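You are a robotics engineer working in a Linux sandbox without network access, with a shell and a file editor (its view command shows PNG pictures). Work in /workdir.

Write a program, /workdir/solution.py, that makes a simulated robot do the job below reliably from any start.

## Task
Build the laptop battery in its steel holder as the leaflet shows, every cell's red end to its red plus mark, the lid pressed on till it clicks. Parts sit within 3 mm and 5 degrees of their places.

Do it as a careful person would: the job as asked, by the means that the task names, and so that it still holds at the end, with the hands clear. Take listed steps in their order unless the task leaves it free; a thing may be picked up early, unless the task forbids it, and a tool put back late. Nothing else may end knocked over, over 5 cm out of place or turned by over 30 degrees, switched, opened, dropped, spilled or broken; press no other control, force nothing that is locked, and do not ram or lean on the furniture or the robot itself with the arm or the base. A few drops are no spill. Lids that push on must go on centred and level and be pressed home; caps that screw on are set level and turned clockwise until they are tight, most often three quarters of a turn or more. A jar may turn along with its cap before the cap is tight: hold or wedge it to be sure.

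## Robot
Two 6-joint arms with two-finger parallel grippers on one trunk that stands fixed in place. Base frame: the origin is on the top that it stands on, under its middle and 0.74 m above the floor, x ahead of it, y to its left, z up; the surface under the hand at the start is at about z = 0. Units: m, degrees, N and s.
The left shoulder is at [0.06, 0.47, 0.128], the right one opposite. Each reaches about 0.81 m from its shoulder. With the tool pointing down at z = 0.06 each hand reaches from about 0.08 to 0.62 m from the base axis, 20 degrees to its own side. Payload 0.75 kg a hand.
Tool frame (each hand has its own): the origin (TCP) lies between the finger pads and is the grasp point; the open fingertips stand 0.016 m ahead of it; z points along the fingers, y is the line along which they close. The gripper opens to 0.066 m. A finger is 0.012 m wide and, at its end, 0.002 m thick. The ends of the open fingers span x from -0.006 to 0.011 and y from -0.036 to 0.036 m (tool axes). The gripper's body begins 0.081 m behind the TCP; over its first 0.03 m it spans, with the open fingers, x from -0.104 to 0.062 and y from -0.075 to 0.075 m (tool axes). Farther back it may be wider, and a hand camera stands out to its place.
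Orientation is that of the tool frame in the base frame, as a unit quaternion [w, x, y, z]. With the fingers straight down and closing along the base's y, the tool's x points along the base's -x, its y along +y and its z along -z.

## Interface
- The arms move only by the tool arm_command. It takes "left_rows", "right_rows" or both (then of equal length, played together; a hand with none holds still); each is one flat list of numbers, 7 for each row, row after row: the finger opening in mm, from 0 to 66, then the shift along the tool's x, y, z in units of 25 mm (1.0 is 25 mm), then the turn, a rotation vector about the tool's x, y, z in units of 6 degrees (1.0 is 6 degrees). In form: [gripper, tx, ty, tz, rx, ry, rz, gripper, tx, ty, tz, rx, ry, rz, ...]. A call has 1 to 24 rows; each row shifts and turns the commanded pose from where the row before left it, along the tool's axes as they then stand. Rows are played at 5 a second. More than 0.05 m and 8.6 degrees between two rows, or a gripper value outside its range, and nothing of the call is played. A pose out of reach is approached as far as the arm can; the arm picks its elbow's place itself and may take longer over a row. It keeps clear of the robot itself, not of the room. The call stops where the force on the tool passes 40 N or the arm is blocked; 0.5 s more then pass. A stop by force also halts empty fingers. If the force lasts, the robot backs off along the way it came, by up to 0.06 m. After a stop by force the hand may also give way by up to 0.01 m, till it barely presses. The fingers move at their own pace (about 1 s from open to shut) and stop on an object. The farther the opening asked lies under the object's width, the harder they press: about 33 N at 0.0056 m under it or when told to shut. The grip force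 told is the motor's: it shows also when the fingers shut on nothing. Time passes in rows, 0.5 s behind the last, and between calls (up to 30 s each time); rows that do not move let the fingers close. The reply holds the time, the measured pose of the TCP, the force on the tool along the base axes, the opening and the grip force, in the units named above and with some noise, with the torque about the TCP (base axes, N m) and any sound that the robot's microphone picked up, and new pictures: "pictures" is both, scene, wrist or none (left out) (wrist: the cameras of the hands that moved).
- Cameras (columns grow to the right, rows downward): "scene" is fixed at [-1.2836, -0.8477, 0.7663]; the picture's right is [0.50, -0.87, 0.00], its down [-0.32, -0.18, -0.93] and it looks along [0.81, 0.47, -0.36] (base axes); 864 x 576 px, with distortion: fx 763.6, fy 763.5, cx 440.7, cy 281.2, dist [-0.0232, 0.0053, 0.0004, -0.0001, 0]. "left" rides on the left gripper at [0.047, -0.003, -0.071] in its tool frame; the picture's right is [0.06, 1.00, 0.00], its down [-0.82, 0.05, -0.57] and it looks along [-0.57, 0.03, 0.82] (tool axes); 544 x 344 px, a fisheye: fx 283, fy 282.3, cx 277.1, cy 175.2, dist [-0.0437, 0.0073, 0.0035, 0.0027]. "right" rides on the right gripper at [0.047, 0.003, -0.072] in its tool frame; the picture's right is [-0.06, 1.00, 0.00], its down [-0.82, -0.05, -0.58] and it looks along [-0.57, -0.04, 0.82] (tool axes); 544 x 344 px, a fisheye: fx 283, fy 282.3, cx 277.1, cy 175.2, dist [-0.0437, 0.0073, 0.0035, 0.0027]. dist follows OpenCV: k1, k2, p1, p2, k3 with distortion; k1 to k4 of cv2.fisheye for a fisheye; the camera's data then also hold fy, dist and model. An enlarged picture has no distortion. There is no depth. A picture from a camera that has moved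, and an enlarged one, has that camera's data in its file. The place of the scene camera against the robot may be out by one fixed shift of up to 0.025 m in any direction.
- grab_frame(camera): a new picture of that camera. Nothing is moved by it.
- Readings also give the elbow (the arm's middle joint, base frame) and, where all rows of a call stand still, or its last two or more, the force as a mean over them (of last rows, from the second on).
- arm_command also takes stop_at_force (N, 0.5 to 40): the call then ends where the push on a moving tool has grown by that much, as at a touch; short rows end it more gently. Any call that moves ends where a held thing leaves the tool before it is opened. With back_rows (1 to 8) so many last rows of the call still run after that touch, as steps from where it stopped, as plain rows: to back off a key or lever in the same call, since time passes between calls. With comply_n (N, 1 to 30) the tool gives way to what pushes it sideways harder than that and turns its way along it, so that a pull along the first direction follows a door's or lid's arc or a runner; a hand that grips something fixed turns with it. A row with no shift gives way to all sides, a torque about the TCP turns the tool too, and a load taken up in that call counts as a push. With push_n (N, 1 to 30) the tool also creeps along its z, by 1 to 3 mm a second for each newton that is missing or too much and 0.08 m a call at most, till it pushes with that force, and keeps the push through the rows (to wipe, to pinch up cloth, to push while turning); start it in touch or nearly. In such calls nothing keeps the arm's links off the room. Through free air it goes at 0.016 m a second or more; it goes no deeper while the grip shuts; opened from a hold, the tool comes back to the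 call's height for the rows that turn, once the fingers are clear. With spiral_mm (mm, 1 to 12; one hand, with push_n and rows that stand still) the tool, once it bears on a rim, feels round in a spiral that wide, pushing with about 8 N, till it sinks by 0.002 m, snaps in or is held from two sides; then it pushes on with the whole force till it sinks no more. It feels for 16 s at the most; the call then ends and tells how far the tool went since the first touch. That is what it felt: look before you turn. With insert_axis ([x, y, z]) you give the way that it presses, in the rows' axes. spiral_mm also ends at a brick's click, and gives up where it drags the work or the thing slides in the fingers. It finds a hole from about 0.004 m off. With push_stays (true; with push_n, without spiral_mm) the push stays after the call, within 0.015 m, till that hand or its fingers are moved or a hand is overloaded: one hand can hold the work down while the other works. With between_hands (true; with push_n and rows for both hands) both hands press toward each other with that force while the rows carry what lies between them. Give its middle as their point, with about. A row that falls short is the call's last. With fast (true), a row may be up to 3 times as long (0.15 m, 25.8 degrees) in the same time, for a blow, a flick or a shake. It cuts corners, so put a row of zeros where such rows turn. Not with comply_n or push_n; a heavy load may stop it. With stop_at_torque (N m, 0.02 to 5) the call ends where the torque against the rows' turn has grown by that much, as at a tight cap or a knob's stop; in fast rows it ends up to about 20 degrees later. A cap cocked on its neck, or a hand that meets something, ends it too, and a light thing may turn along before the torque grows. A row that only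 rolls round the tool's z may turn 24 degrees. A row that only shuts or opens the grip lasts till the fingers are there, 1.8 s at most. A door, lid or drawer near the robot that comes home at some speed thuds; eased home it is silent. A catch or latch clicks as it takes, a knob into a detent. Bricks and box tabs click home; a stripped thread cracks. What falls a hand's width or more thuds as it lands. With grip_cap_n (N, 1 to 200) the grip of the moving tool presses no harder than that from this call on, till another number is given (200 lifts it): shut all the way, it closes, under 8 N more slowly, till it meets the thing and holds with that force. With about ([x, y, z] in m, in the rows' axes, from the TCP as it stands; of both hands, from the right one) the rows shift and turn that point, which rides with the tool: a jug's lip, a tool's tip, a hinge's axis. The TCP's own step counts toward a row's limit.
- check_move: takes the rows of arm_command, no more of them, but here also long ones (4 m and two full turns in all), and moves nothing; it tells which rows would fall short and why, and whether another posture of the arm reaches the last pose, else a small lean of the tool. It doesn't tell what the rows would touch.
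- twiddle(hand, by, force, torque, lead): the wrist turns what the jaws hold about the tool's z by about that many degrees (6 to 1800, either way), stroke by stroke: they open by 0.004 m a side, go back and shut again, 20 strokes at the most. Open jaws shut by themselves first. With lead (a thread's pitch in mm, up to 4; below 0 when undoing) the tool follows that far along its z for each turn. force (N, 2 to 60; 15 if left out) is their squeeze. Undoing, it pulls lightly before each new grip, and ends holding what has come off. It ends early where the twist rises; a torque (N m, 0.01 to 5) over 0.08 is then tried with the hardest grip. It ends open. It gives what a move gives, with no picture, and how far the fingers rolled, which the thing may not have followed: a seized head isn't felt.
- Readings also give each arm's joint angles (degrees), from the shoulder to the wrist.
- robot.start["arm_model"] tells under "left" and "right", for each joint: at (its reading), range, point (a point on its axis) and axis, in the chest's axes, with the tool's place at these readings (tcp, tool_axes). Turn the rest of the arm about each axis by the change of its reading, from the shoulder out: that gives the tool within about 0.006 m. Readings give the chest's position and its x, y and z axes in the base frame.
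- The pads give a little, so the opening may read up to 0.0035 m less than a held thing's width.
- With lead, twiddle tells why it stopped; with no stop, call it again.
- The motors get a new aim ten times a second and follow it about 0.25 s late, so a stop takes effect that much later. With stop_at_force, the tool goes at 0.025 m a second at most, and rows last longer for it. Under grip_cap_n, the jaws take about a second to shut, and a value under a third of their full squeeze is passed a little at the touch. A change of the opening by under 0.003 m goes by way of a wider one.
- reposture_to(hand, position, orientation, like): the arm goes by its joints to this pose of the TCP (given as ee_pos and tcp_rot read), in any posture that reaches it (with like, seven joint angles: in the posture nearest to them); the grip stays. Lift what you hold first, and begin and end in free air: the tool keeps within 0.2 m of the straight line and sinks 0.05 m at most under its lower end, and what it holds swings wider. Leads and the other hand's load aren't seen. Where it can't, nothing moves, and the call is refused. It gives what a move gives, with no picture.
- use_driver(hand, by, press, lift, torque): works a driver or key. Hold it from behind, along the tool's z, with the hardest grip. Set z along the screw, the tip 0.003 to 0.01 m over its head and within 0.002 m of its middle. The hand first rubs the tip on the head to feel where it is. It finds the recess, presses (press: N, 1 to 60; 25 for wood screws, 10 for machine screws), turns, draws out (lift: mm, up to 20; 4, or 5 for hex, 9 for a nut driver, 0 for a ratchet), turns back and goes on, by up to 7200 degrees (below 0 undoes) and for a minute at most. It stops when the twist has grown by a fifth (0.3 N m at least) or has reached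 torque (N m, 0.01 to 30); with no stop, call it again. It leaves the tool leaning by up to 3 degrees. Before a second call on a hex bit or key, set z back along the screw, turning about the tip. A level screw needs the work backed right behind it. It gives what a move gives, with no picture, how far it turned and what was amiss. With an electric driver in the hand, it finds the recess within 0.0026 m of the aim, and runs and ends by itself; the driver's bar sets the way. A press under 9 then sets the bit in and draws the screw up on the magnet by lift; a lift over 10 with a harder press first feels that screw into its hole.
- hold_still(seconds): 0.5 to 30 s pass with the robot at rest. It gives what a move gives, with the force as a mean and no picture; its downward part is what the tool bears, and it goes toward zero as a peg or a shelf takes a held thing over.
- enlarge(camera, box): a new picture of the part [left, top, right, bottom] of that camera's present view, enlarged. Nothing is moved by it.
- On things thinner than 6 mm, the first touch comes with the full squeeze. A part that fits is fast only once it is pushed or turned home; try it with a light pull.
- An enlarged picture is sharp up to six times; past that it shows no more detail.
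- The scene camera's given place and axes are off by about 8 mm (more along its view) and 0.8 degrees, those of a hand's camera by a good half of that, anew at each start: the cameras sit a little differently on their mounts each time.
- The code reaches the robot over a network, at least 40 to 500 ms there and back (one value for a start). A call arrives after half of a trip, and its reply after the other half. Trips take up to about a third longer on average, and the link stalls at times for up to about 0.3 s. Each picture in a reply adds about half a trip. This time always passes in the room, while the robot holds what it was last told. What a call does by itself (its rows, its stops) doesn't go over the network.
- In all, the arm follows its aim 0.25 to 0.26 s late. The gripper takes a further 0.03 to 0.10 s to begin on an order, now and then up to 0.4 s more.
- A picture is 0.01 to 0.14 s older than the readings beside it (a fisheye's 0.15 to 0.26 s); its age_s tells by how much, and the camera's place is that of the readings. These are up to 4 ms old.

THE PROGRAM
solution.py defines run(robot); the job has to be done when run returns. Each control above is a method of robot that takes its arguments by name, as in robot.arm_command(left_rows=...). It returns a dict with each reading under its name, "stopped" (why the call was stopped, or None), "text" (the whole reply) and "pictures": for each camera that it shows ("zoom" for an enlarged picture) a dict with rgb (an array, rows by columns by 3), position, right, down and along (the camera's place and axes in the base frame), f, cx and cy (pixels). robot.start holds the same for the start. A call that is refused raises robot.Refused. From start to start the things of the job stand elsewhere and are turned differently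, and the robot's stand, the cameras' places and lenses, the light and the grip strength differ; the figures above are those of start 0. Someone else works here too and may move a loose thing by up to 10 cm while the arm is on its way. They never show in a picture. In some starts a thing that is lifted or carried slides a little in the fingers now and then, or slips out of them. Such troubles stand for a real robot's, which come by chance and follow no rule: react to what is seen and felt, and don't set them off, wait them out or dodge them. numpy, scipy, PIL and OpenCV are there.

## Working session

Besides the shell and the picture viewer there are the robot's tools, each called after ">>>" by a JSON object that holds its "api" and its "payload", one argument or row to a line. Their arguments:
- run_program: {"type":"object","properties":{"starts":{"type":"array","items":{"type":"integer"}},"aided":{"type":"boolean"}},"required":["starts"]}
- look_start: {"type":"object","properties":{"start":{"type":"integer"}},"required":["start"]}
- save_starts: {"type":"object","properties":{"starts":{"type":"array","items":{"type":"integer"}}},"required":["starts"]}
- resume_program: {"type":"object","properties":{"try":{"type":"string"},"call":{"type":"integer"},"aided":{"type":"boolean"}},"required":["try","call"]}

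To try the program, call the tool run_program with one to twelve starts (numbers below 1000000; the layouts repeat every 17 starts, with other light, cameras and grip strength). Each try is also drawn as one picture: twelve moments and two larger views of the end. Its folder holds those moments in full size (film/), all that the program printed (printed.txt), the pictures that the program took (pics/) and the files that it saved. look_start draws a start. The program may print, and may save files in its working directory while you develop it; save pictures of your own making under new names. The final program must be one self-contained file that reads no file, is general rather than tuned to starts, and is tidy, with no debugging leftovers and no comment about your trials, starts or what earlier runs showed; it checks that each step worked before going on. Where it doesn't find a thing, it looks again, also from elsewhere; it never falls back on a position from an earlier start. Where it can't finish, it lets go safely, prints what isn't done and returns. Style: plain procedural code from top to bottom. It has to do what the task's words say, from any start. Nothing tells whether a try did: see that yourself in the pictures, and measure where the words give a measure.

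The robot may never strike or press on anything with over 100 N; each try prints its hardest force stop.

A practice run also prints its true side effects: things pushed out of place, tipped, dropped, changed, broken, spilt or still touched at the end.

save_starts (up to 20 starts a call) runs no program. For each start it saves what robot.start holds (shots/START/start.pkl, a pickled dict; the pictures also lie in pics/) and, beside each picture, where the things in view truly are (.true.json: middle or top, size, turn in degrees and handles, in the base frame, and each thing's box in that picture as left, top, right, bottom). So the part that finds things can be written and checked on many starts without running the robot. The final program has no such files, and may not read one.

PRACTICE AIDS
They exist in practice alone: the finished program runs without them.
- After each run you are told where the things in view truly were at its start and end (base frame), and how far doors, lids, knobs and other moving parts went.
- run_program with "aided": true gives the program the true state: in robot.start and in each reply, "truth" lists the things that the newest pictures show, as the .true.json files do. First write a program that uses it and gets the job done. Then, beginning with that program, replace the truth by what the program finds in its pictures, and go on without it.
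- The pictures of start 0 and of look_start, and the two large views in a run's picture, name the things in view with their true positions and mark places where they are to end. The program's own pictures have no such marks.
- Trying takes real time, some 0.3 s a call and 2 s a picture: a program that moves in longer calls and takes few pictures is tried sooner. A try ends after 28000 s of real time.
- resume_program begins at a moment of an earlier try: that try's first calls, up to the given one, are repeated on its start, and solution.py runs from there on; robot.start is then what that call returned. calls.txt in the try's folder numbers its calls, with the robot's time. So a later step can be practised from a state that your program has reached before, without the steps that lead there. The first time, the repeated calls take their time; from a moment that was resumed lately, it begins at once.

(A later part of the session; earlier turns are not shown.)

```bash
cd /workdir/src; cat a_geometry.py b_vision.py
```

```text
"""Build the six-cell laptop battery in its steel holder, guided by the two hand cameras.

Lengths are in mm and angles in degrees. A pose is a 4 x 4 matrix in the base frame. A thing's x
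points to the battery's plus end, its y to the rear and its z up. A hand's origin lies between the
ends of its fingers; its z points up the fingers, and its x is the way its camera looks.
"""
from contextlib import suppress

import cv2
import numpy as np
from numpy.linalg import inv, norm
from scipy.ndimage import gaussian_filter1d
from scipy.spatial import ConvexHull
from scipy.spatial.transform import Rotation


# ---------------------------------------------------------------- poses

def pose(x=0.0, y=0.0, z=0.0, yaw=0.0, pitch=0.0, roll=0.0):
    out = np.eye(4)
    out[:3, :3] = Rotation.from_euler("ZYX", [yaw, pitch, roll], degrees=True).as_matrix()
    out[:3, 3] = x, y, z
    return out


def from_twist(twist):
    out = np.eye(4)
    out[:3, :3] = Rotation.from_rotvec(twist[3:], degrees=True).as_matrix()
    out[:3, 3] = twist[:3]
    return out


def to_twist(frame):
    return np.r_[frame[:3, 3], Rotation.from_matrix(frame[:3, :3]).as_rotvec(degrees=True)]


def moved(frame, points):
    return np.asarray(points, float) @ frame[:3, :3].T + frame[:3, 3]


def put_at(frame, point):
    return pose(*(point - frame[:3, 3])) @ frame


def bearing(way):
    return np.degrees(np.arctan2(way[1], way[0]))


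def level(frame, z=0.0):
    return pose(frame[0, 3], frame[1, 3], z, bearing(frame[:, 0]))


def unit(vectors):
    return vectors / (norm(vectors, axis=-1, keepdims=True) + 1e-12)


# ---------------------------------------------------------------- shapes of the things

def solid(points, tint):
    """A convex body of one colour, with its faces and the edges between them."""
    points = np.array(points, float)
    hull = ConvexHull(points)
    ends, sides = [], []
    for i, neighbours in enumerate(hull.neighbors):
        for k, j in enumerate(neighbours):
            if i < j and hull.equations[i, :3] @ hull.equations[j, :3] < 0.9999:
                ends.append(np.delete(hull.simplices[i], k))
                sides.append(hull.equations[[i, j]])
    middle = points.mean(0)
    return {"points": points, "ends": np.array(ends), "sides": np.array(sides), "tint": tint, "middle": middle,
            "radius": norm(points - middle, axis=1).max(), "planes": np.unique(hull.equations.round(6), axis=0)}


def corners(xs, ys, zs):
    return [(x, y, z) for x in xs for y in ys for z in zs]


def box(xs, ys, zs, tint):
    return solid(corners(xs, ys, zs), tint)


def rod(profile, tint):
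    angles = np.radians(np.arange(0, 360, 12))
    return solid([(x, radius * np.cos(a), radius * np.sin(a)) for x, radius in profile for a in angles], tint)


def holder_shape():
    shape = [box((-125, 125), (-48, 48), (0, 12), "steel"), box((-99.7, 99.7), (-46.95, -36.05), (12, 12.1), "yellow")]
    bar = [(0, 12), (0, 16.2), (1.9, 18.3), (4.6, 18.3), (4.6, 12)]
    for a in (-1, 1):
        for b in (-1, 1):
            shape.append(solid([(a * (107.8 + d), b * y, z) for d, z in bar for y in (12.3, 28.4)], "blue"))
            shape.append(solid([(a * x, b * (28.3 + d), z) for d, z in bar for x in (91.6, 112.4)], "blue"))
    return shape


def shell_shape():
    shape = [box((-106.9, 106.9), (-27.45, 27.45), (0, 2), "black"), box((-105, 105), (15.7, 17.8), (2, 10.5), "black"),
             box((-105, 105), (-6.3, -3.8), (2, 10.5), "black"), box((-105.1, 105.1), (20.45, 25.65), (2, 9.2), "white")]
    wall = [(0, 0), (0, 11.6), (0.5, 12.1), (1.5, 12.1), (1.5, 0)]
    for a in (-1, 1):
        shape.append(solid([(x, a * (27.5 - d), z) for d, z in wall for x in (-106.4, 106.4)], "black"))
        shape.append(solid([(a * (106.9 - d), y, z) for d, z in wall for y in (-27, 27)], "black"))
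        shape.append(box((a * 57.1, a * 105.1), (17.8, 20.45), (2, 9.2), "white"))
        shape += [box((a * PITCH / 2 + b * 2.1, a * PITCH / 2 + b * 3), (-26, 16), (2, 8), "black") for b in (-1, 1)]
    for x in (-PITCH, 0, PITCH):
        for y in (REAR_ROW, FRONT_ROW):
            shape += [box((x + 15.5, x + 30.1), (y - 6.4, y + 6.45), (2, 2.03), "red"),
                      box((x + 18.05, x + 27.45), (y - 0.25, y + 1.85), (2, 2.05), "white"),
                      box((x + 21.7, x + 23.8), (y - 3.95, y + 5.6), (2, 2.05), "white"),
                      box((x - 27.5, x - 23.15), (y + 0.7, y + 2.85), (2, 2.05), "white")]
    return shape


def fingertips(opening):
    return [solid(corners((-5, 5), (a * (opening / 2 - 0.15), a * (opening / 2 + 1.45)), (0,))
                  + corners((-9, 14), (a * (opening / 2 + 2.4), a * (opening / 2 + 14.35)), (24,)), "black") for a in (-1, 1)]


def fingers(opening):
    """Somewhat more than what the fingers hide from their camera."""
    shape, y = [], opening / 2 - 0.2
    for a in (-1, 1):
        shape.append(solid(corners((-5.4, 5.4), (a * (y - 0.3), a * (y + 2)), (0,))
                           + corners((-16.5, 28.5), (a * (y + 5), a * (y + 36)), (56,)), "hidden"))
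        shape.append(box((-16.5, 22.5), (a * (y + 8), a * (y + 45)), (41, 76), "hidden"))
    return shape


PITCH, REAR_ROW, FRONT_ROW = 71.9, 6.0, -16.0
SHAPES = {
    "holder": holder_shape(),
    "shell": shell_shape(),
    "rack": [box((-105, 105), (-30, 30), (0, 5), "tan"), box((-19, 99), (-4, 4), (5, 13), "tan"),
             box((-92.7, -83.7), (-24, 24), (5, 13), "tan"), box((-52.7, -43.7), (-24, 24), (5, 13), "tan")],
    "plate": [box((-1.8, 1.8), (-19.8, 19.8), (15, 17), "ivory"), box((-0.8, 0.8), (-19.8, 19.8), (0, 4.5), "ivory"),
              box((-1.8, 1.8), (-19.8, -17.8), (4.5, 15), "ivory"), box((-1.8, 1.8), (17.8, 19.8), (4.5, 15), "ivory"),
              box((-1.8, 1.8), (-17.8, 17.8), (4.5, 15), "steel")],
    "board": [box((-55, 55), (-0.8, 0.8), (0, 16), "olive"), box((-13.1, 13.1), (0.8, 5.6), (10.2, 16.4), "blue")],
    "cell": [rod(((-32.3, 8.4), (-31.7, 9), (20.5, 9)), "green"), rod(((20.5, 9), (31, 9)), "red"),
             rod(((-32.45, 7.4), (-32.3, 7.4)), "metal")],
    "lid": [solid(corners((-109, 109), (-29.5, 29.5), (0, 13.7)) + corners((-108.7, 108.7), (-29.2, 29.2), (14,)), "black"),
            box((-48.6, 22.25), (-5.2, 4.6), (14, 14.1), "white")],
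    "fallen_plate": [box((-19.8, 19.8), (-8.5, 8.5), (-1.5, 1.5), "pale")],
    "fallen_board": [box((-55, 55), (-8, 8), (-0.8, 0.8), "moss"), box((-13.1, 13.1), (2.2, 8.4), (0.8, 5.6), "blue")],
}

# The mix of red, green and blue that rises on entering a body of each tint.
CONTRAST = {"red": (1, -0.5, -0.5), "green": (-0.8, 1, -0.2), "blue": (-1, 0, 1), "yellow": (0.5, 0.5, -1), "tan": (1, 0, -1),
            "black": (-0.33, -0.33, -0.33), "white": (0, 0.5, 0.5), "ivory": (-0.5, 0, 1), "olive": (-1.2, 2, -0.8),
            "metal": (0.8, -1, 0.2), "pale": (0, 0.5, 0.5), "moss": (-1.2, 2, -0.8)}
FAINT = ("metal", "olive")

# Where the parts stand in the parts rack.
RACKED = {"plate 1": pose(-88.2, 0, 5), "plate 2": pose(-48.2, 0, 5), "board": pose(40, 0.2, 5)}
# Where the shell belongs on the holder and the other parts on the shell, in the leaflet's order.
SEATS = {"shell": pose(0, 0, 12), "plate 1": pose(-PITCH / 2, -5, 2), "plate 2": pose(PITCH / 2, -5, 2),
         "board": pose(0, 19.4, 2),
         "cell 1": pose(PITCH, REAR_ROW, 11), "cell 2": pose(0, REAR_ROW, 11), "cell 3": pose(-PITCH, REAR_ROW, 11),
         "cell 4": pose(PITCH, FRONT_ROW, 11), "cell 5": pose(0, FRONT_ROW, 11), "cell 6": pose(-PITCH, FRONT_ROW, 11),
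         "lid": pose(0, 0, 7.6)}


def kind(name):
    return name.split()[0]


def hidden(name):
    """The thing's shape as something that only blocks the view."""
    return [dict(body, tint="hidden") for body in SHAPES[kind(name)]]


# ---------------------------------------------------------------- pictures

def project(picture, points):
    if picture.get("model") != "fisheye":
        return picture["f"] * points[:, :2] / np.maximum(points[:, 2:], 1e-3) + (picture["cx"], picture["cy"])
    radius = norm(points[:, :2], axis=1, keepdims=True) + 1e-9
    angle = np.arctan2(radius, points[:, 2:])
    bent = angle * np.polyval([*picture["dist"][::-1], 1], angle ** 2)
    return points[:, :2] * bent / radius * (picture["f"], picture["fy"]) + (picture["cx"] - 0.5, picture["cy"] - 0.5)


def rays(picture, pixels):
    if picture.get("model") != "fisheye":
        return unit(np.c_[(pixels - (picture["cx"], picture["cy"])) / picture["f"], np.ones(len(pixels))])
    flat = (pixels - (picture["cx"] - 0.5, picture["cy"] - 0.5)) / (picture["f"], picture["fy"])
    angle = bent = norm(flat, axis=1, keepdims=True)
    for _ in range(8):
        angle = bent / np.polyval([*picture["dist"][::-1], 1], angle ** 2)
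    return np.c_[unit(flat) * np.sin(angle), np.cos(angle)]


def sample(image, pixels):
    pixels = pixels.astype(np.float32)
    return cv2.remap(image.astype(np.float32), pixels[..., 0], pixels[..., 1], cv2.INTER_LINEAR, borderMode=cv2.BORDER_REPLICATE)


def in_picture(picture, pixels):
    return np.all((pixels > 4) & (pixels < np.array(picture["rgb"].shape[1::-1]) - 5), axis=-1)


def cast(scene, directions):
    """Distance and tint of what each ray meets first; the scene lists (pose before the camera, shape)."""
    depth, tint = np.full(len(directions), np.inf), np.full(len(directions), "", "U8")
    for frame, shape in scene:
        eye, ways = inv(frame)[:3, 3], directions @ frame[:3, :3]
        for body in shape:
            toward = body["middle"] - eye
            near = np.flatnonzero(toward @ toward - (ways @ toward) ** 2 < body["radius"] ** 2)
            if len(near):
                slope = ways[near] @ body["planes"][:, :3].T + 1e-12
                reach = -(body["planes"] @ np.r_[eye, 1]) / slope
                enter, leave = np.where(slope < 0, reach, -np.inf).max(1), np.where(slope > 0, reach, np.inf).min(1)
                hit = (enter < leave) & (enter > 0) & (enter < depth[near])
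                depth[near[hit]], tint[near[hit]] = enter[hit], body["tint"]
    return depth, tint


def outline(picture, frame, model, others):
    """Points of the model's visible colour borders, with their inward direction in the picture and their contrast.

    A point is worth the more, the fewer others share its tint and direction.
    """
    found = [np.zeros((0, 12))]
    tints = []
    for place, shape in model:
        eye = inv(frame @ place)[:, 3]
        for body in shape:
            if body["tint"] in CONTRAST:
                facing = body["sides"] @ eye > 0
                for a, b in body["points"][body["ends"][facing[:, 0] != facing[:, 1]]]:
                    count = int(min(150, picture["f"] * norm(unit(a - eye[:3]) - unit(b - eye[:3])) / 5 + 0.7))
                    a, b, middle = moved(place, [a, b, body["middle"]])
                    points = a + np.outer((np.arange(count) + 0.5) / max(count, 1), b - a)
                    found.append(np.c_[points, np.tile(np.r_[b - a, middle, CONTRAST[body["tint"]]], (count, 1))])
                    tints += [body["tint"]] * count
    found = np.vstack(found)
    seen = moved(frame, found[:, :3])
    keep = in_picture(picture, project(picture, seen)) & (seen[:, 2] > 10)
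    points, along, middle, contrast = np.hsplit(found[keep], 4)
    seen, tints = seen[keep], np.array(tints, "U8")[keep]
    pixels = project(picture, seen)
    inward = unit(project(picture, moved(frame, points + 1e-3 * along)) - pixels) @ [[0, 1], [-1, 0]]
    inward *= np.sign(np.sum((project(picture, moved(frame, points + 1e-3 * (middle - points))) - pixels) * inward, 1))[:, None]
    scene = [(frame @ place, shape) for place, shape in model] + others
    depth, met = cast(scene, rays(picture, np.vstack([pixels, pixels + 1.5 * inward, pixels - 1.5 * inward])))
    _, inside, outside = np.split(met, 3)
    keep = (depth[:len(seen)] > norm(seen, axis=1) - 0.5) & (inside == tints) & (outside != tints) & (outside != "hidden")
    group = np.unique(np.char.add(tints, np.abs(along).argmax(1).astype(str))[keep], return_inverse=True)[1]
    return {"picture": picture, "points": points[keep], "pixels": pixels[keep], "inward": inward[keep], "contrast": contrast[keep],
            "tints": tints[keep], "worth": np.bincount(group)[group] ** -0.5}


def find_edges(border, reach):
    """Adds where the picture shows each point of the border, within reach pixels, and how clearly."""
    steps = np.arange(-reach - 3, reach + 3.01, 0.5)
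    line = border["pixels"][:, None] + steps[:, None] * border["inward"][:, None]
    beside = (border["inward"] @ [[0, 1], [-1, 0]])[:, None]
    colours = sum(sample(border["picture"]["rgb"], line + side * beside) for side in (-1.5, 0, 1.5)) / 3
    rise = 2 * gaussian_filter1d(np.sum(colours * border["contrast"][:, None], 2), 1.6, order=1, mode="nearest")
    before, here, after, steps = rise[:, 5:-7], rise[:, 6:-6], rise[:, 7:-5], steps[6:-6]
    peaks = np.where((here >= before) & (here > after), here, 0)
    best = np.arange(len(here)), np.argmax(peaks * np.exp(-0.5 * (steps / (0.8 * reach)) ** 2), 1)
    fine = 0.25 * (after - before)[best] / np.maximum((2 * here - before - after)[best], 1e-6)
    shift = np.where(peaks[best] > 0, steps[best[1]] + fine, 0)
    border.update(edges=border["pixels"] + shift[:, None] * border["inward"], clear=np.clip((peaks[best] - 1) / 3, 0, 1),
                  reach=np.full(len(shift), reach))


def fit(views, model, placed, doubt, guess, reaches):
    """Finds the numbers x for which the model, at placed(view, x) before the camera, lies on the pictures' edges.

    doubt is how far from zero each number is likely to be.
    """
    x, stiffness = np.array(guess, float), np.diag(np.array(doubt, float) ** -2)
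    for reach in reaches:
        borders = [(view, outline(picture, placed(view, x), model, view["others"])) for view in views for picture in view["pictures"]]
        borders = [(view, border) for view, border in borders if len(border["points"]) > 5]
        if not borders:
            break
        for view, border in borders:
            zoom = border["picture"]["f"] / view["pictures"][0]["f"]
            find_edges(border, max(3, round(reach * zoom ** (1 if reach > 3 else 0.5))))
        clear, scale = (np.concatenate([border[key] for _, border in borders]) for key in ("clear", "reach"))
        for width in (1, 0.7, 0.5, 0.35, 0.25, 0.25):
            misses = misfit(borders, placed, x)
            slopes = np.transpose([(misfit(borders, placed, x + step) - misses) / 1e-3 for step in 1e-3 * np.eye(len(x))])
            weights = clear / (1 + (misses / (width * scale)) ** 2) ** 2 / 4
            x -= np.linalg.solve(slopes.T @ (weights[:, None] * slopes) + stiffness, slopes.T @ (weights * misses) + stiffness @ x)
    return x


def misfit(borders, placed, x):
    return np.concatenate([np.sum((project(b["picture"], moved(placed(view, x), b["points"])) - b["edges"]) * b["inward"], 1)
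                           for view, b in borders])


def contrast_at(border, pixels):
    """How plainly, from -1 to 1, the picture shows each point of the border at those pixels."""
    image = cv2.GaussianBlur(border["picture"]["rgb"].astype(np.float32), (0, 0), 1.2)
    rise = sample(image, pixels + 2 * border["inward"]) - sample(image, pixels - 2 * border["inward"])
    return np.tanh(np.sum(rise * border["contrast"], -1) / 15)


def shown(view, model, frame):
    """How plainly, up to 1, the view shows the borders of all the model's tints at that pose before the camera."""
    borders = [outline(picture, frame, model, view["others"]) for picture in view["pictures"]]
    borders = [dict(border, plain=contrast_at(border, border["pixels"][None])[0]) for border in borders if len(border["points"]) > 5]
    if not borders:
        return 0.0
    plain, worth, tints = (np.concatenate([border[key] for border in borders]) for key in ("plain", "worth", "tints"))
    names, counts = np.unique(tints, return_counts=True)
    scores = [max(0.03, np.average(plain[tints == name], weights=worth[tints == name])) for name in names]
    return np.exp(np.average(np.log(scores), weights=np.minimum(counts, 10) * ~np.isin(names, FAINT) + 1e-6))


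def scan(view, model, frame, spans, step):
    """The twist, on a grid of that step within the spans, at which the model's outline shows the most contrast."""
    picture = view["pictures"][0]
    border = outline(picture, frame, model, view["others"])
    if len(border["points"]) <= 5:
        return np.zeros(6)
    few = np.unique((np.cumsum(border["worth"]) * 250 / border["worth"].sum()).astype(int), return_index=True)[1]
    worth = np.maximum(border["worth"], border["worth"].sum() / 250)[few]
    border.update({key: border[key][few] for key in ("points", "inward", "contrast")})
    steps = [step] * 3 + [np.degrees(step / norm(border["points"], axis=1).max())] * 3
    axes = [size * np.arange(-int(span / size), int(span / size) + 1) for span, size in zip(spans, steps)]
    shifts, twists, scores = np.array(corners(*axes[:3])), [], []
    for turn in corners(*axes[3:]):
        cloud = moved(from_twist((0, 0, 0) + turn), border["points"]) + shifts[:, None]
        pixels = project(picture, moved(frame, cloud.reshape(-1, 3))).reshape(len(shifts), -1, 2)
        twists.append(np.c_[shifts, np.tile(turn, (len(shifts), 1))])
        scores.append(np.average(contrast_at(border, pixels), 1, worth))
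    return np.vstack(twists)[np.argmax(np.concatenate(scores) - 0.003 * norm(np.vstack(twists), axis=1))]


def tint_masks(rgb):
    """The pixels of each tint, judged against the grey of the table."""
    colours = cv2.GaussianBlur(rgb.astype(np.float32), (0, 0), 0.7) + 8
    red, blue, light = np.log(colours[..., 0] / colours[..., 1]), np.log(colours[..., 2] / colours[..., 1]), colours.mean(2)
    grey = (np.abs(red) < 0.2) & (np.abs(blue) < 0.2) & (light > 0.7 * np.percentile(light, 80))
    if grey.any():
        red, blue, light = red - np.median(red[grey]), blue - np.median(blue[grey]), light / np.median(light[grey])
    pale = cv2.morphologyEx(np.log(np.maximum(light, 0.75)) + np.minimum(blue, 0), cv2.MORPH_CLOSE, np.ones((7, 7)))
    pale = cv2.morphologyEx(pale, cv2.MORPH_TOPHAT, np.ones((31, 31)))
    return {"red": (red > 0.35) & (blue > -0.3), "green": (red < -0.3) & (blue < 0.05), "blue": (blue > 0.2) & (red < -0.1),
            "yellow": (blue < -0.45) & (red > -0.05) & (red < 0.3), "tan": (blue > -0.45) & (blue < -0.13) & (red > 0.03) & (red < 0.3),
            "black": (light < 0.6) & (np.abs(red) < 0.3) & (np.abs(blue) < 0.3), "pale": np.minimum(pale / 0.2, 1) * (light > 1.02),
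            "moss": (red < -0.1) & (blue < -0.1) & (blue < red / 2)}


def match(views, shape, height, tints, middle, spans, count):
    """The likeliest level poses of a shape, as (score, pose), in a map of the table made from the views."""
    step, rim = 2.5, 2.5 * round(max(norm(body["points"], axis=1).max() for body in shape) / 2.5 + 8)
    xs, ys = np.meshgrid(*(np.arange(m - span - rim, m + span + rim, step) for m, span in zip(middle, spans)))
    maps, cover = np.zeros((len(tints),) + xs.shape, np.float32), np.full(xs.shape, 1e-6, np.float32)
    for view in views:
        picture = view["pictures"][0]
        points = moved(inv(view["camera"]), np.c_[xs.ravel(), ys.ravel(), np.full(xs.size, height)])
        pixels = project(picture, points)
        free = in_picture(picture, pixels) & ~np.isin(cast(view["others"], unit(points))[1], ("hidden", "steel", "white", "blue"))
        weight = (free * ((view["camera"][2, 3] - height) / norm(points, axis=1)) ** 6).reshape(xs.shape)
        masks = tint_masks(picture["rgb"])
        maps += [weight * sample(masks[tint], pixels.reshape(xs.shape + (2,))) for tint in tints]
        cover += weight
    us, vs = np.meshgrid(*[np.arange(-rim, rim + 0.1, step)] * 2)
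    plan = cast([(pose(z=-1e5), shape)], unit(np.c_[us.ravel(), vs.ravel(), np.full(us.size, -1e5)]))[1].reshape(us.shape)
    yaws = np.arange(0, 360, 3)
    scores = np.zeros((len(yaws), len(xs) - len(us) + 1, xs.shape[1] - len(us) + 1), np.float32)
    for tint, seen in zip(tints, maps / cover):
        mask = (plan == tint).astype(np.float32)
        stencil = cv2.GaussianBlur(mask, (0, 0), 1.5) - 0.9 * cv2.GaussianBlur(mask, (0, 0), 5)
        stencil /= np.sum(stencil * mask)
        for k, yaw in enumerate(yaws):
            turned = cv2.warpAffine(stencil, cv2.getRotationMatrix2D((rim / step, rim / step), -float(yaw), 1), stencil.shape)
            scores[k] += np.log(np.clip(cv2.matchTemplate(seen, turned, cv2.TM_CCORR), 1e-3, None)) / len(tints)
    xs, ys = xs[:scores.shape[1], :scores.shape[2]] + rim, ys[:scores.shape[1], :scores.shape[2]] + rim
    found = []
    for _ in range(count):
        k, i, j = np.unravel_index(scores.argmax(), scores.shape)
        found.append((np.exp(scores[k, i, j]), pose(xs[i, j], ys[i, j], 0, yaws[k])))
        apart = np.abs(moved(inv(found[-1][1]), np.stack([xs, ys, 0 * xs], -1)))
        scores[:, (apart[..., 0] < rim) & (apart[..., 1] < rim / 4)] = -np.inf
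    return found
```

```bash
cd /workdir/src; cat c_motion.py d_find.py
```

```text
# ---------------------------------------------------------------- moving an arm

UPPER_ARM, FOREARM, WRIST = 305.94, 300.0, 199.8
HAND = pose(2.5, 0, 16, pitch=180)  # the hand's frame in the tool's
STRAIGHT = pose(pitch=90)[:3, :3]  # the tool's axes when the wrist is not bent


def joints_at(arm, hand):
    tool = hand @ inv(HAND)
    x, y, z = wrist = tool[:3, 3] - WRIST * tool[:3, 2] - arm["shoulder"]
    elbow = np.arccos(np.clip((wrist @ wrist - UPPER_ARM ** 2 - FOREARM ** 2) / (2 * UPPER_ARM * FOREARM), -1, 1))
    lift = -np.arctan2(z, np.hypot(x, y)) - np.arctan2(FOREARM * np.sin(elbow), UPPER_ARM + FOREARM * np.cos(elbow))
    forearm = Rotation.from_euler("ZY", [np.arctan2(y, x), lift + elbow])
    twist, bend, roll = (forearm.inv() * Rotation.from_matrix(tool[:3, :3] @ STRAIGHT.T)).as_euler("XYX")
    if np.cos(twist) < 0:
        twist, bend, roll = twist - np.pi * np.sign(twist), -bend, roll - np.pi * np.sign(roll)
    return np.degrees([np.arctan2(y, x), lift, elbow, twist, bend, roll])


def hand_at(arm, joints):
    frame = pose(*arm["shoulder"], joints[0], joints[1]) @ pose(UPPER_ARM, pitch=joints[2]) @ pose(FOREARM)
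    frame[:3, :3] = frame[:3, :3] @ Rotation.from_euler("XYX", joints[3:], degrees=True).as_matrix() @ STRAIGHT
    return frame @ pose(z=WRIST) @ HAND


def reading(arm, name):
    return np.array(arm["reply"][arm["side"] + "_" + name])


def read_pose(arm):
    """The hand's pose as the motors tell it."""
    tool = pose(*1000 * reading(arm, "ee_pos"))
    tool[:3, :3] = Rotation.from_quat(np.roll(reading(arm, "tcp_rot"), -1)).as_matrix()
    return tool @ HAND


def hand_pose(arm):
    """The hand's pose with the joints' errors taken out."""
    return hand_at(arm, joints_at(arm, read_pose(arm)) + arm["errors"])


def rows_through(arm, goals, stride=25, turn=8):
    rows, tool = [], read_pose(arm) @ inv(HAND)
    for goal in goals:
        goal = hand_at(arm, joints_at(arm, goal) - arm["errors"]) @ inv(HAND)
        way = to_twist(inv(tool) @ goal)
        count = int(max(norm(way[:3]) / stride, norm(way[3:]) / turn)) + 1
        for k in range(count):
            shift = Rotation.from_rotvec(-way[3:] * k / count, degrees=True).apply(way[:3] / count)
            rows.append([arm["opening"], *shift / 25, *way[3:] / count / 6])
        tool = goal
    return rows


def play(arm, rows, **options):
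    for first in range(0, len(rows), 24):
        flat = [float(value) for row in rows[first:first + 24] for value in row]
        arm["reply"] = arm["robot"].arm_command(**{arm["side"] + "_rows": flat}, **options)
        if arm["reply"]["stopped"]:
            raise RuntimeError(arm["reply"]["stopped"])
        if "leant on" in arm["reply"]["text"]:
            raise RuntimeError("an arm has touched something")


def rest(arm, count):
    return [[arm["opening"], 0, 0, 0, 0, 0, 0]] * count


def go(arm, *goals, stride=25):
    play(arm, rows_through(arm, goals, stride) + rest(arm, 1))
    arm["strain"] = arm["strain"] + to_twist(inv(hand_pose(arm)) @ goals[-1])


def set_opening(arm, opening, **options):
    arm["opening"] = opening
    play(arm, rest(arm, 4), **options)


def outward(arm, point):
    return unit((point - arm["shoulder"]) * (1, 1, 0))


def from_shoulder(arm, frame):
    return norm(frame[:2, 3] - arm["shoulder"][:2])


def rise(arm, height):
    """Lifts the hand slowly by at least that much, leaning the aim against the sag toward the shoulder."""
    start = hand_pose(arm)
    go(arm, pose(*5 * outward(arm, start[:3, 3]) + (0, 0, 14)) @ start, pose(*6 * outward(arm, start[:3, 3]) + (0, 0, height + 14)) @ start, stride=6)
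    short = start[2, 3] + height - hand_pose(arm)[2, 3]
    if short > 3:
        go(arm, pose(z=short + 3) @ hand_pose(arm), stride=6)


def hub(arm):
    """A place on the arm's own side where the hand can turn freely, clear of the mast and the shoulder."""
    return pose(160, 220 * arm["sign"], 70, -90 * arm["sign"])


def route(arm, goal):
    """A way to the goal that stays above the things on the table and makes its large turns at the hub."""
    now, middle = hand_pose(arm), hub(arm)
    first, last = (pose(z=max(0, middle[2, 3] - end[2, 3])) @ end for end in (now, goal))
    turn = norm(to_twist(inv(now) @ goal)[3:])
    if norm(goal[:2, 3] - now[:2, 3]) < 170 and turn < 40:
        return [first, last, goal]
    return [first, put_at(now, middle[:3, 3])] + [middle] * int(turn > 120) + [put_at(goal, middle[:3, 3]), last, goal]


def upright_at_hub(arm, hand):
    """The pose high over the hub from which the wrist has only to bend to point the hand that way."""
    bend = np.degrees(np.arccos(hand[2, 2])) * unit(np.cross(hand[:3, 2], (0, 0, 1)))
    return put_at(from_twist(np.r_[0, 0, 0, bend]) @ hand, hub(arm)[:3, 3] + (0, 0, 80))


def travel(arm, goal):
    now = hand_pose(arm)
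    if now[2, 2] < 0.82 and now[2, 3] > 120:
        go(arm, now @ pose(z=40), upright_at_hub(arm, now), stride=15)
    go(arm, *route(arm, goal))


def in_reach(arm, goals):
    flat = [float(value) for row in rows_through(arm, goals, 1000, 90) for value in row]
    return "short" not in arm["robot"].check_move(**{arm["side"] + "_rows": flat})["text"]


def park(arm):
    spot = pose(220, 330 * arm["sign"], 180, -90 * arm["sign"])
    if norm(spot[:3, 3] - hand_pose(arm)[:3, 3]) > 60:
        travel(arm, spot)


def inch(arm, goal, way, step, gain=0.55, slack=1.0):
    """One short step along the way, which also makes up for part of the error across it.

    Errors that are smaller than the jerk of a sticking joint are left alone.
    """
    now = hand_pose(arm)
    error, up = goal[:3, 3] - now[:3, 3], now[:3, 2]
    error -= error @ way * way
    across = np.cross((0, 0, 1), outward(arm, now[:3, 3]))
    swing, twist = error @ across, to_twist(goal @ inv(now))[3:] @ up
    error -= swing * across
    swing, twist = swing * (abs(swing) > 0.4 * slack), twist * (abs(twist) > 0.15 * slack)
    turn = gain * (np.degrees(np.cross(swing * across, up) / (WRIST + 16)) + twist * up)
    go(arm, put_at(from_twist(np.r_[0, 0, 0, turn]) @ now, now[:3, 3] + gain * (error + swing * across) + step * way))
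    if "out of reach" in arm["reply"]["text"]:
        raise RuntimeError("the hand cannot get there")


def glide(arm, goal, up=(0, 0, 1), mouth=0.0, force=6.5, beyond=0.0):
    """Lowers the hand to the goal, or up to `beyond` past it, till it bears on something; gives its height above the goal.

    Just over the height `mouth` it slows down till it is lined up.
    """
    up, forces = np.array(up, float), []
    for _ in range(70):
        error = goal[:3, 3] - hand_pose(arm)[:3, 3]
        height = -error @ up
        forces.append(reading(arm, "contact_force"))
        push = forces[-1] - np.median(forces[:7], 0)
        touching = push @ up > 2 or norm(push) > 4
        if not touching:
            arm["strain"] = np.zeros(6)
        if height < 0.5 - beyond or push @ up > force:
            break
        astray = 0 < mouth < height < mouth + 4 and norm(error + height * up) > 0.8
        inch(arm, goal, -up, 0.5 if astray else np.clip(0.09 * height, 1.5, 5), 0 if touching or height < mouth - 4 else 0.55)
    return height


def slide(arm, way, length, gain=0.0):
    """Moves the hand sideways by that length, or till what it holds meets a wall."""
    start, free = hand_pose(arm), reading(arm, "contact_force")
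    for _ in range(16):
        if (hand_pose(arm) - start)[:3, 3] @ way > length or (free - reading(arm, "contact_force")) @ way > 6:
            break
        inch(arm, start, way, 1, gain)


def drag(arm, spot, way, length):
    """Sets the shut fingers on what lies at the spot, and draws it that far along the way under a light push."""
    ahead = way * np.sign(way @ outward(arm, spot))
    off_mast = np.cross((0, 0, 1), unit(spot)) * np.clip(85 - norm(spot) / 2, 0, 22)
    goal = pose(*spot) @ from_twist(np.r_[0, 0, 0, off_mast]) @ pose(yaw=bearing(ahead), pitch=10)
    arm["opening"] = 0
    travel(arm, pose(z=32) @ goal)
    glide(arm, goal, force=3, beyond=8)
    for _ in range(int(length / 2) + 12):
        if (hand_pose(arm)[:3, 3] - spot) @ way > length:
            break
        lift = np.clip(0.3 * (reading(arm, "contact_force")[2] - 3), -0.8, 2.5)
        go(arm, pose(*2 * way + (0, 0, lift)) @ hand_pose(arm))
    rise(arm, 25)


def press(arm, way, force):
    """Presses along the way with that force; tells whether something was heard to snap in."""
    play(arm, rest(arm, 12), push_n=force, insert_axis=(way @ (hand_pose(arm) @ inv(HAND))[:3, :3]).tolist())
    return any(sound in str(arm["reply"].get("heard")) for sound in ("snap", "click"))


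def ease(arm, lift=0.0):
    """Takes back what the aim has gone past the hand since it touched, so that the arm stops pushing."""
    go(arm, pose(z=lift) @ hand_pose(arm) @ from_twist(-arm["strain"]))
    arm["strain"] = np.zeros(6)


# ---------------------------------------------------------------- finding things

SHOWN = 0.35  # the least score at which a thing counts as seen
# For each kind: the height of its tell-tale colours, those colours, the height of its origin and the least score in a map.
LOOKS = {"shell": (5, ("red", "black"), 0, 0.35), "lid": (10, ("black",), 0, 0.4), "rack": (5, ("tan",), 0, 0.35),
         "cell": (15, ("green", "red"), 14, 0.4)}


def new_arm(robot, side, built):
    """An arm's state. Each arm keeps its own map of the things; both share the list of parts that are built in."""
    sign = 1 if side == "left" else -1
    arm = {"robot": robot, "side": side, "sign": sign, "shoulder": np.array([60.0, 470 * sign, 128]), "reply": robot.start,
           "errors": np.zeros(6), "strain": np.zeros(6), "opening": 66, "held": None, "things": {}, "homes": {},
           "shell": SEATS["shell"], "built": built}
    picture = robot.start["pictures"][side]
    camera = pose(*1000 * np.array(picture["position"]))
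    camera[:3, :3] = Rotation.from_matrix(np.c_[picture["right"], picture["down"], picture["along"]]).as_matrix()
    arm["eye"] = inv(read_pose(arm)) @ camera
    return arm


def look(arm, zoom=0, toward=None):
    """A view from the hand's camera; zoom adds an enlargement, that many pixels wide, round a point."""
    play(arm, rest(arm, 2), pictures="wrist")
    pictures, hand = [arm["reply"]["pictures"][arm["side"]]], hand_pose(arm)
    if zoom:
        middle = project(pictures[0], moved(inv(hand @ arm["eye"]), [toward]))[0]
        left, top = np.clip(middle - zoom / 2, 0, np.array(pictures[0]["rgb"].shape[1::-1]) - zoom).astype(int).tolist()
        pictures.append(arm["robot"].enlarge(camera=arm["side"], box=[left, top, left + zoom, top + zoom])["pictures"]["zoom"])
    return {"pictures": pictures, "hand": hand, "camera": hand @ arm["eye"], "joints": joints_at(arm, read_pose(arm)),
            "others": [(inv(arm["eye"]), fingers(arm["width"] if arm["held"] else arm["opening"]))]}


def measure(view, things, names, doubt, *searches, riders=(), least=SHOWN):
    """Corrects the poses of the named things, as one rigid group, if the view shows them; tells how plainly it does.

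    doubt and each search hold three shifts and three turns along the axes of the first thing.
    Riders go along with the group and hide parts of it.
    """
    first, lens = things[names[0]], inv(view["camera"])
    model = [(inv(first) @ things[name], SHAPES[kind(name)]) for name in names]
    model += [(inv(first) @ things[name], hidden(name)) for name in riders]
    names = [*names, *riders]
    view = dict(view, others=view["others"] + [(lens @ things[name], SHAPES[kind(name)]) for name in things if name not in names])
    guess = np.eye(4)
    for spans in searches:
        guess = guess @ from_twist(scan(view, model, lens @ first @ guess, spans, norm((lens @ first)[:3, 3]) / 100))
    found = first @ from_twist(fit([view], model, lambda _, x: lens @ first @ from_twist(x), doubt, to_twist(guess), (5, 3, 3, 2)))
    score = shown(view, model, lens @ found)
    if score > least:
        things.update({name: found @ place for name, (place, _) in zip(names, model)})
    return score


def find_fingers(arm):
    """Corrects where the camera sits on the hand, from its view of the open fingers."""
    view = dict(look(arm, 250, moved(hand_pose(arm), (0, 0, 5))), others=[])
    model, frame = [(np.eye(4), fingertips(66))], inv(arm["eye"])
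    guess = scan(view, model, frame, (16, 16, 18, 0, 0, 0), 1.3)
    found = frame @ from_twist(fit([view], model, lambda _, x: frame @ from_twist(x), (8, 8, 8, 0.3, 0.3, 0.3), guess, (4, 3, 2)))
    if shown(view, model, found) < 0.6:
        return False
    arm["eye"] = inv(found)
    return True


def find_holder(arm):
    """The holder's rough pose, and the views from above that it took to find it."""
    views = []
    travel(arm, pose(z=110) @ hub(arm))
    for x, y in ((160, 30), (230, 70), (150, 120), (160, -60)):
        go(arm, pose(x, y * arm["sign"], 180, -90 * arm["sign"], 15 + y / 10))
        views.append(look(arm))
        if arm["held"]:
            views[-1]["others"].append((inv(arm["eye"]) @ arm["grasp"], hidden(arm["held"])))
        score, holder = match(views, SHAPES["holder"], 14, ("blue", "yellow"), (150, 0), (170, 170), 1)[0]
        if score > 0.6:
            return holder, views
    raise RuntimeError("the holder was not found")


def calibrate(arm):
    """Finds the holder, and the errors of the arm's joints from views of it."""
    holder, views = find_holder(arm)
    views = views[-1:]

    def placed(view, x):
        camera = hand_at(arm, view["joints"] + x[:6]) @ pose(pitch=x[6], roll=x[7]) @ arm["eye"]
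        return inv(camera) @ holder @ pose(x[8], x[9], 0, x[10])

    model, doubt = [(np.eye(4), SHAPES["holder"])], (0.7, 1, 1, 3, 2, 3, 0.4, 0.4, 30, 30, 6)
    x = fit(views, model, placed, doubt, np.r_[arm["errors"], np.zeros(5)], (14, 10, 6, 3))
    fingers_found = False
    for spot in (pose(10, 0, 110), pose(20, 0, 45), pose(-45, 0, 55), pose(0, 0, 75, 60 * arm["sign"])):
        arm["errors"] = x[:6]
        go(arm, holder @ pose(x[8], x[9]) @ facing(arm, holder) @ spot)
        fingers_found = fingers_found or find_fingers(arm)
        views.append(look(arm))
        x = fit(views, model, placed, doubt, x, (24, 16, 10, 6, 3, 2))
        if min(shown(view, model, placed(view, x)) for view in views) < 0.6:
            raise RuntimeError("the holder is not where it was seen")
    if not fingers_found:
        raise RuntimeError(f"the {arm['side']} camera does not show its fingers")
    arm["errors"], arm["eye"] = x[:6], pose(pitch=x[6], roll=x[7]) @ arm["eye"]
    arm["things"]["holder"] = holder @ pose(x[8], x[9], 0, x[10])


def survey(arm):
    """Views that cover the table on the arm's side."""
    views = []
    arm["opening"] = 66
    travel(arm, pose(z=110) @ hub(arm))
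    for x, y in ((220, 250), (170, 330), (60, 270), (170, 130), (150, 30)):
        go(arm, pose(x, y * arm["sign"], 200, -90 * arm["sign"], min(20, 10 + y / 10)))
        views.append(look(arm))
    return views


def gap_to(things, name, point):
    """The level way from a thing's outline to the point; zero if the point is over the thing."""
    local, body = moved(inv(things[name]), point), SHAPES[kind(name)][0]["points"]
    return things[name][:3, :3] @ ((local - np.clip(local, body.min(0), body.max(0))) * (1, 1, 0))


def confirm(views, things, wanted, spot):
    """The score and the pose of a thing near that spot, on the table or on top of something, in the view that shows most of it."""
    model = [(spot, SHAPES[wanted])]
    view = max(views, key=lambda view: len(outline(view["pictures"][0], inv(view["camera"]), model, view["others"])["points"]))
    sight, tries = view["camera"][:3, 3] - spot[:3, 3], []
    on_top = any(not gap_to(things, name, spot[:3, 3]).any() for name in ("holder", "lid") if name in things)
    for raised in (0,) if wanted == "rack" else (0, 10, 20)[on_top:]:
        for yaw in (0, 180) if wanted in ("lid", "rack") else (0,):
            group = {wanted: pose(*sight * raised / sight[2]) @ spot @ pose(yaw=yaw)}
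            if wanted == "rack":
                group["board"] = group["rack"] @ RACKED["board"]
            tilt = 0.5 + raised / 2
            score = measure(view, group, list(group), (8, 8, 3, 0.01 if wanted == "cell" else tilt, tilt, 4), (9, 9, 0, 0, 0, 4))
            tries.append((score - raised / 300, group[wanted]))
        if max(score for score, _ in tries) > 0.8:
            break
    return max(tries, key=lambda found: found[0])


def spot_things(arm, views, wanted):
    """The poses of the loose things of that kind that the views show, the plainest first."""
    height, tints, base, least = LOOKS[wanted]
    found = match(views, SHAPES[wanted], height, tints, (140, 170 * arm["sign"]), (320, 320), 9 if wanted == "cell" else 4)
    found = [confirm(views, arm["things"], wanted, pose(z=base) @ spot) for score, spot in found if score > least]
    spots = [seat_of(arm, name) for name in arm["built"] if kind(name) == wanted]
    count = len(spots)
    for score, spot in sorted(found, key=lambda found: -found[0]):
        on_holder = norm(gap_to(arm["things"], "holder", spot[:3, 3])) < 16
        if score > (0.78 if wanted == "cell" and not on_holder else 0.62) and all(norm(spot[:2, 3] - other[:2, 3]) > 14 for other in spots):
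            spots.append(spot)
    return spots[count:]


def take_stock(arm):
    """Makes the arm's map of the loose things anew, and gives the views."""
    views, things = survey(arm), arm["things"]
    loose = [name for name in SEATS if name not in arm["built"]]
    for name in loose + ["rack"]:
        things.pop(name, None)
    for wanted in LOOKS:
        names = [name for name in loose + ["rack"] * ("board" in loose) if kind(name) == wanted]
        if names:
            things.update(zip(names, sorted(spot_things(arm, views, wanted)[:len(names)], key=lambda spot: -from_shoulder(arm, spot))))
    if "rack" in things:
        things.update({name: things["rack"] @ RACKED[name] for name in loose if name in RACKED})
    return views


def seat_of(arm, name):
    holder = arm["things"]["holder"]
    return holder @ SEATS[name] if name == "shell" else holder @ arm["shell"] @ SEATS[name]


def see_holder(arm, view, span=0):
    """Corrects the pose of the holder, and of the shell in its corners; tells whether the view shows them."""
    built, holder = arm["built"], level(arm["things"]["holder"])
    things = dict(arm["things"], holder=holder)
    things.update({name: holder @ arm["shell"] @ (np.eye(4) if name == "shell" else SEATS[name]) for name in built})
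    if measure(view, things, ["holder"] + built[:1], (4, 4, 1, 0.3, 0.3, 2), (span, span, 0, 0, 0, span / 6), riders=built[1:]) < 0.55:
        return False
    if built:
        measure(view, things, ["holder"], (0.7, 0.7, 0.01, 0.01, 0.01, 0.3), riders=built)
        measure(view, things, ["shell"], (0.7, 0.7, 0.01, 0.01, 0.01, 0.3), riders=built[1:])
        arm["shell"] = inv(things["holder"]) @ things["shell"]
    arm["things"].update(things)
    return True


def view_holder(arm, x, zoom=0, toward=(0, 0, 0)):
    """A view of the holder with the open hand over its x; follows the holder if it has been moved."""
    arm["opening"] = 66
    for _ in range(3):
        holder = arm["things"]["holder"]
        travel(arm, holder @ pose(x, 0, 56) @ facing(arm, holder))
        view = look(arm, zoom, moved(holder, toward))
        if see_holder(arm, view, 14):
            return view
        arm["things"]["holder"] = find_holder(arm)[0]
    raise RuntimeError("the holder is not where it was seen")
```

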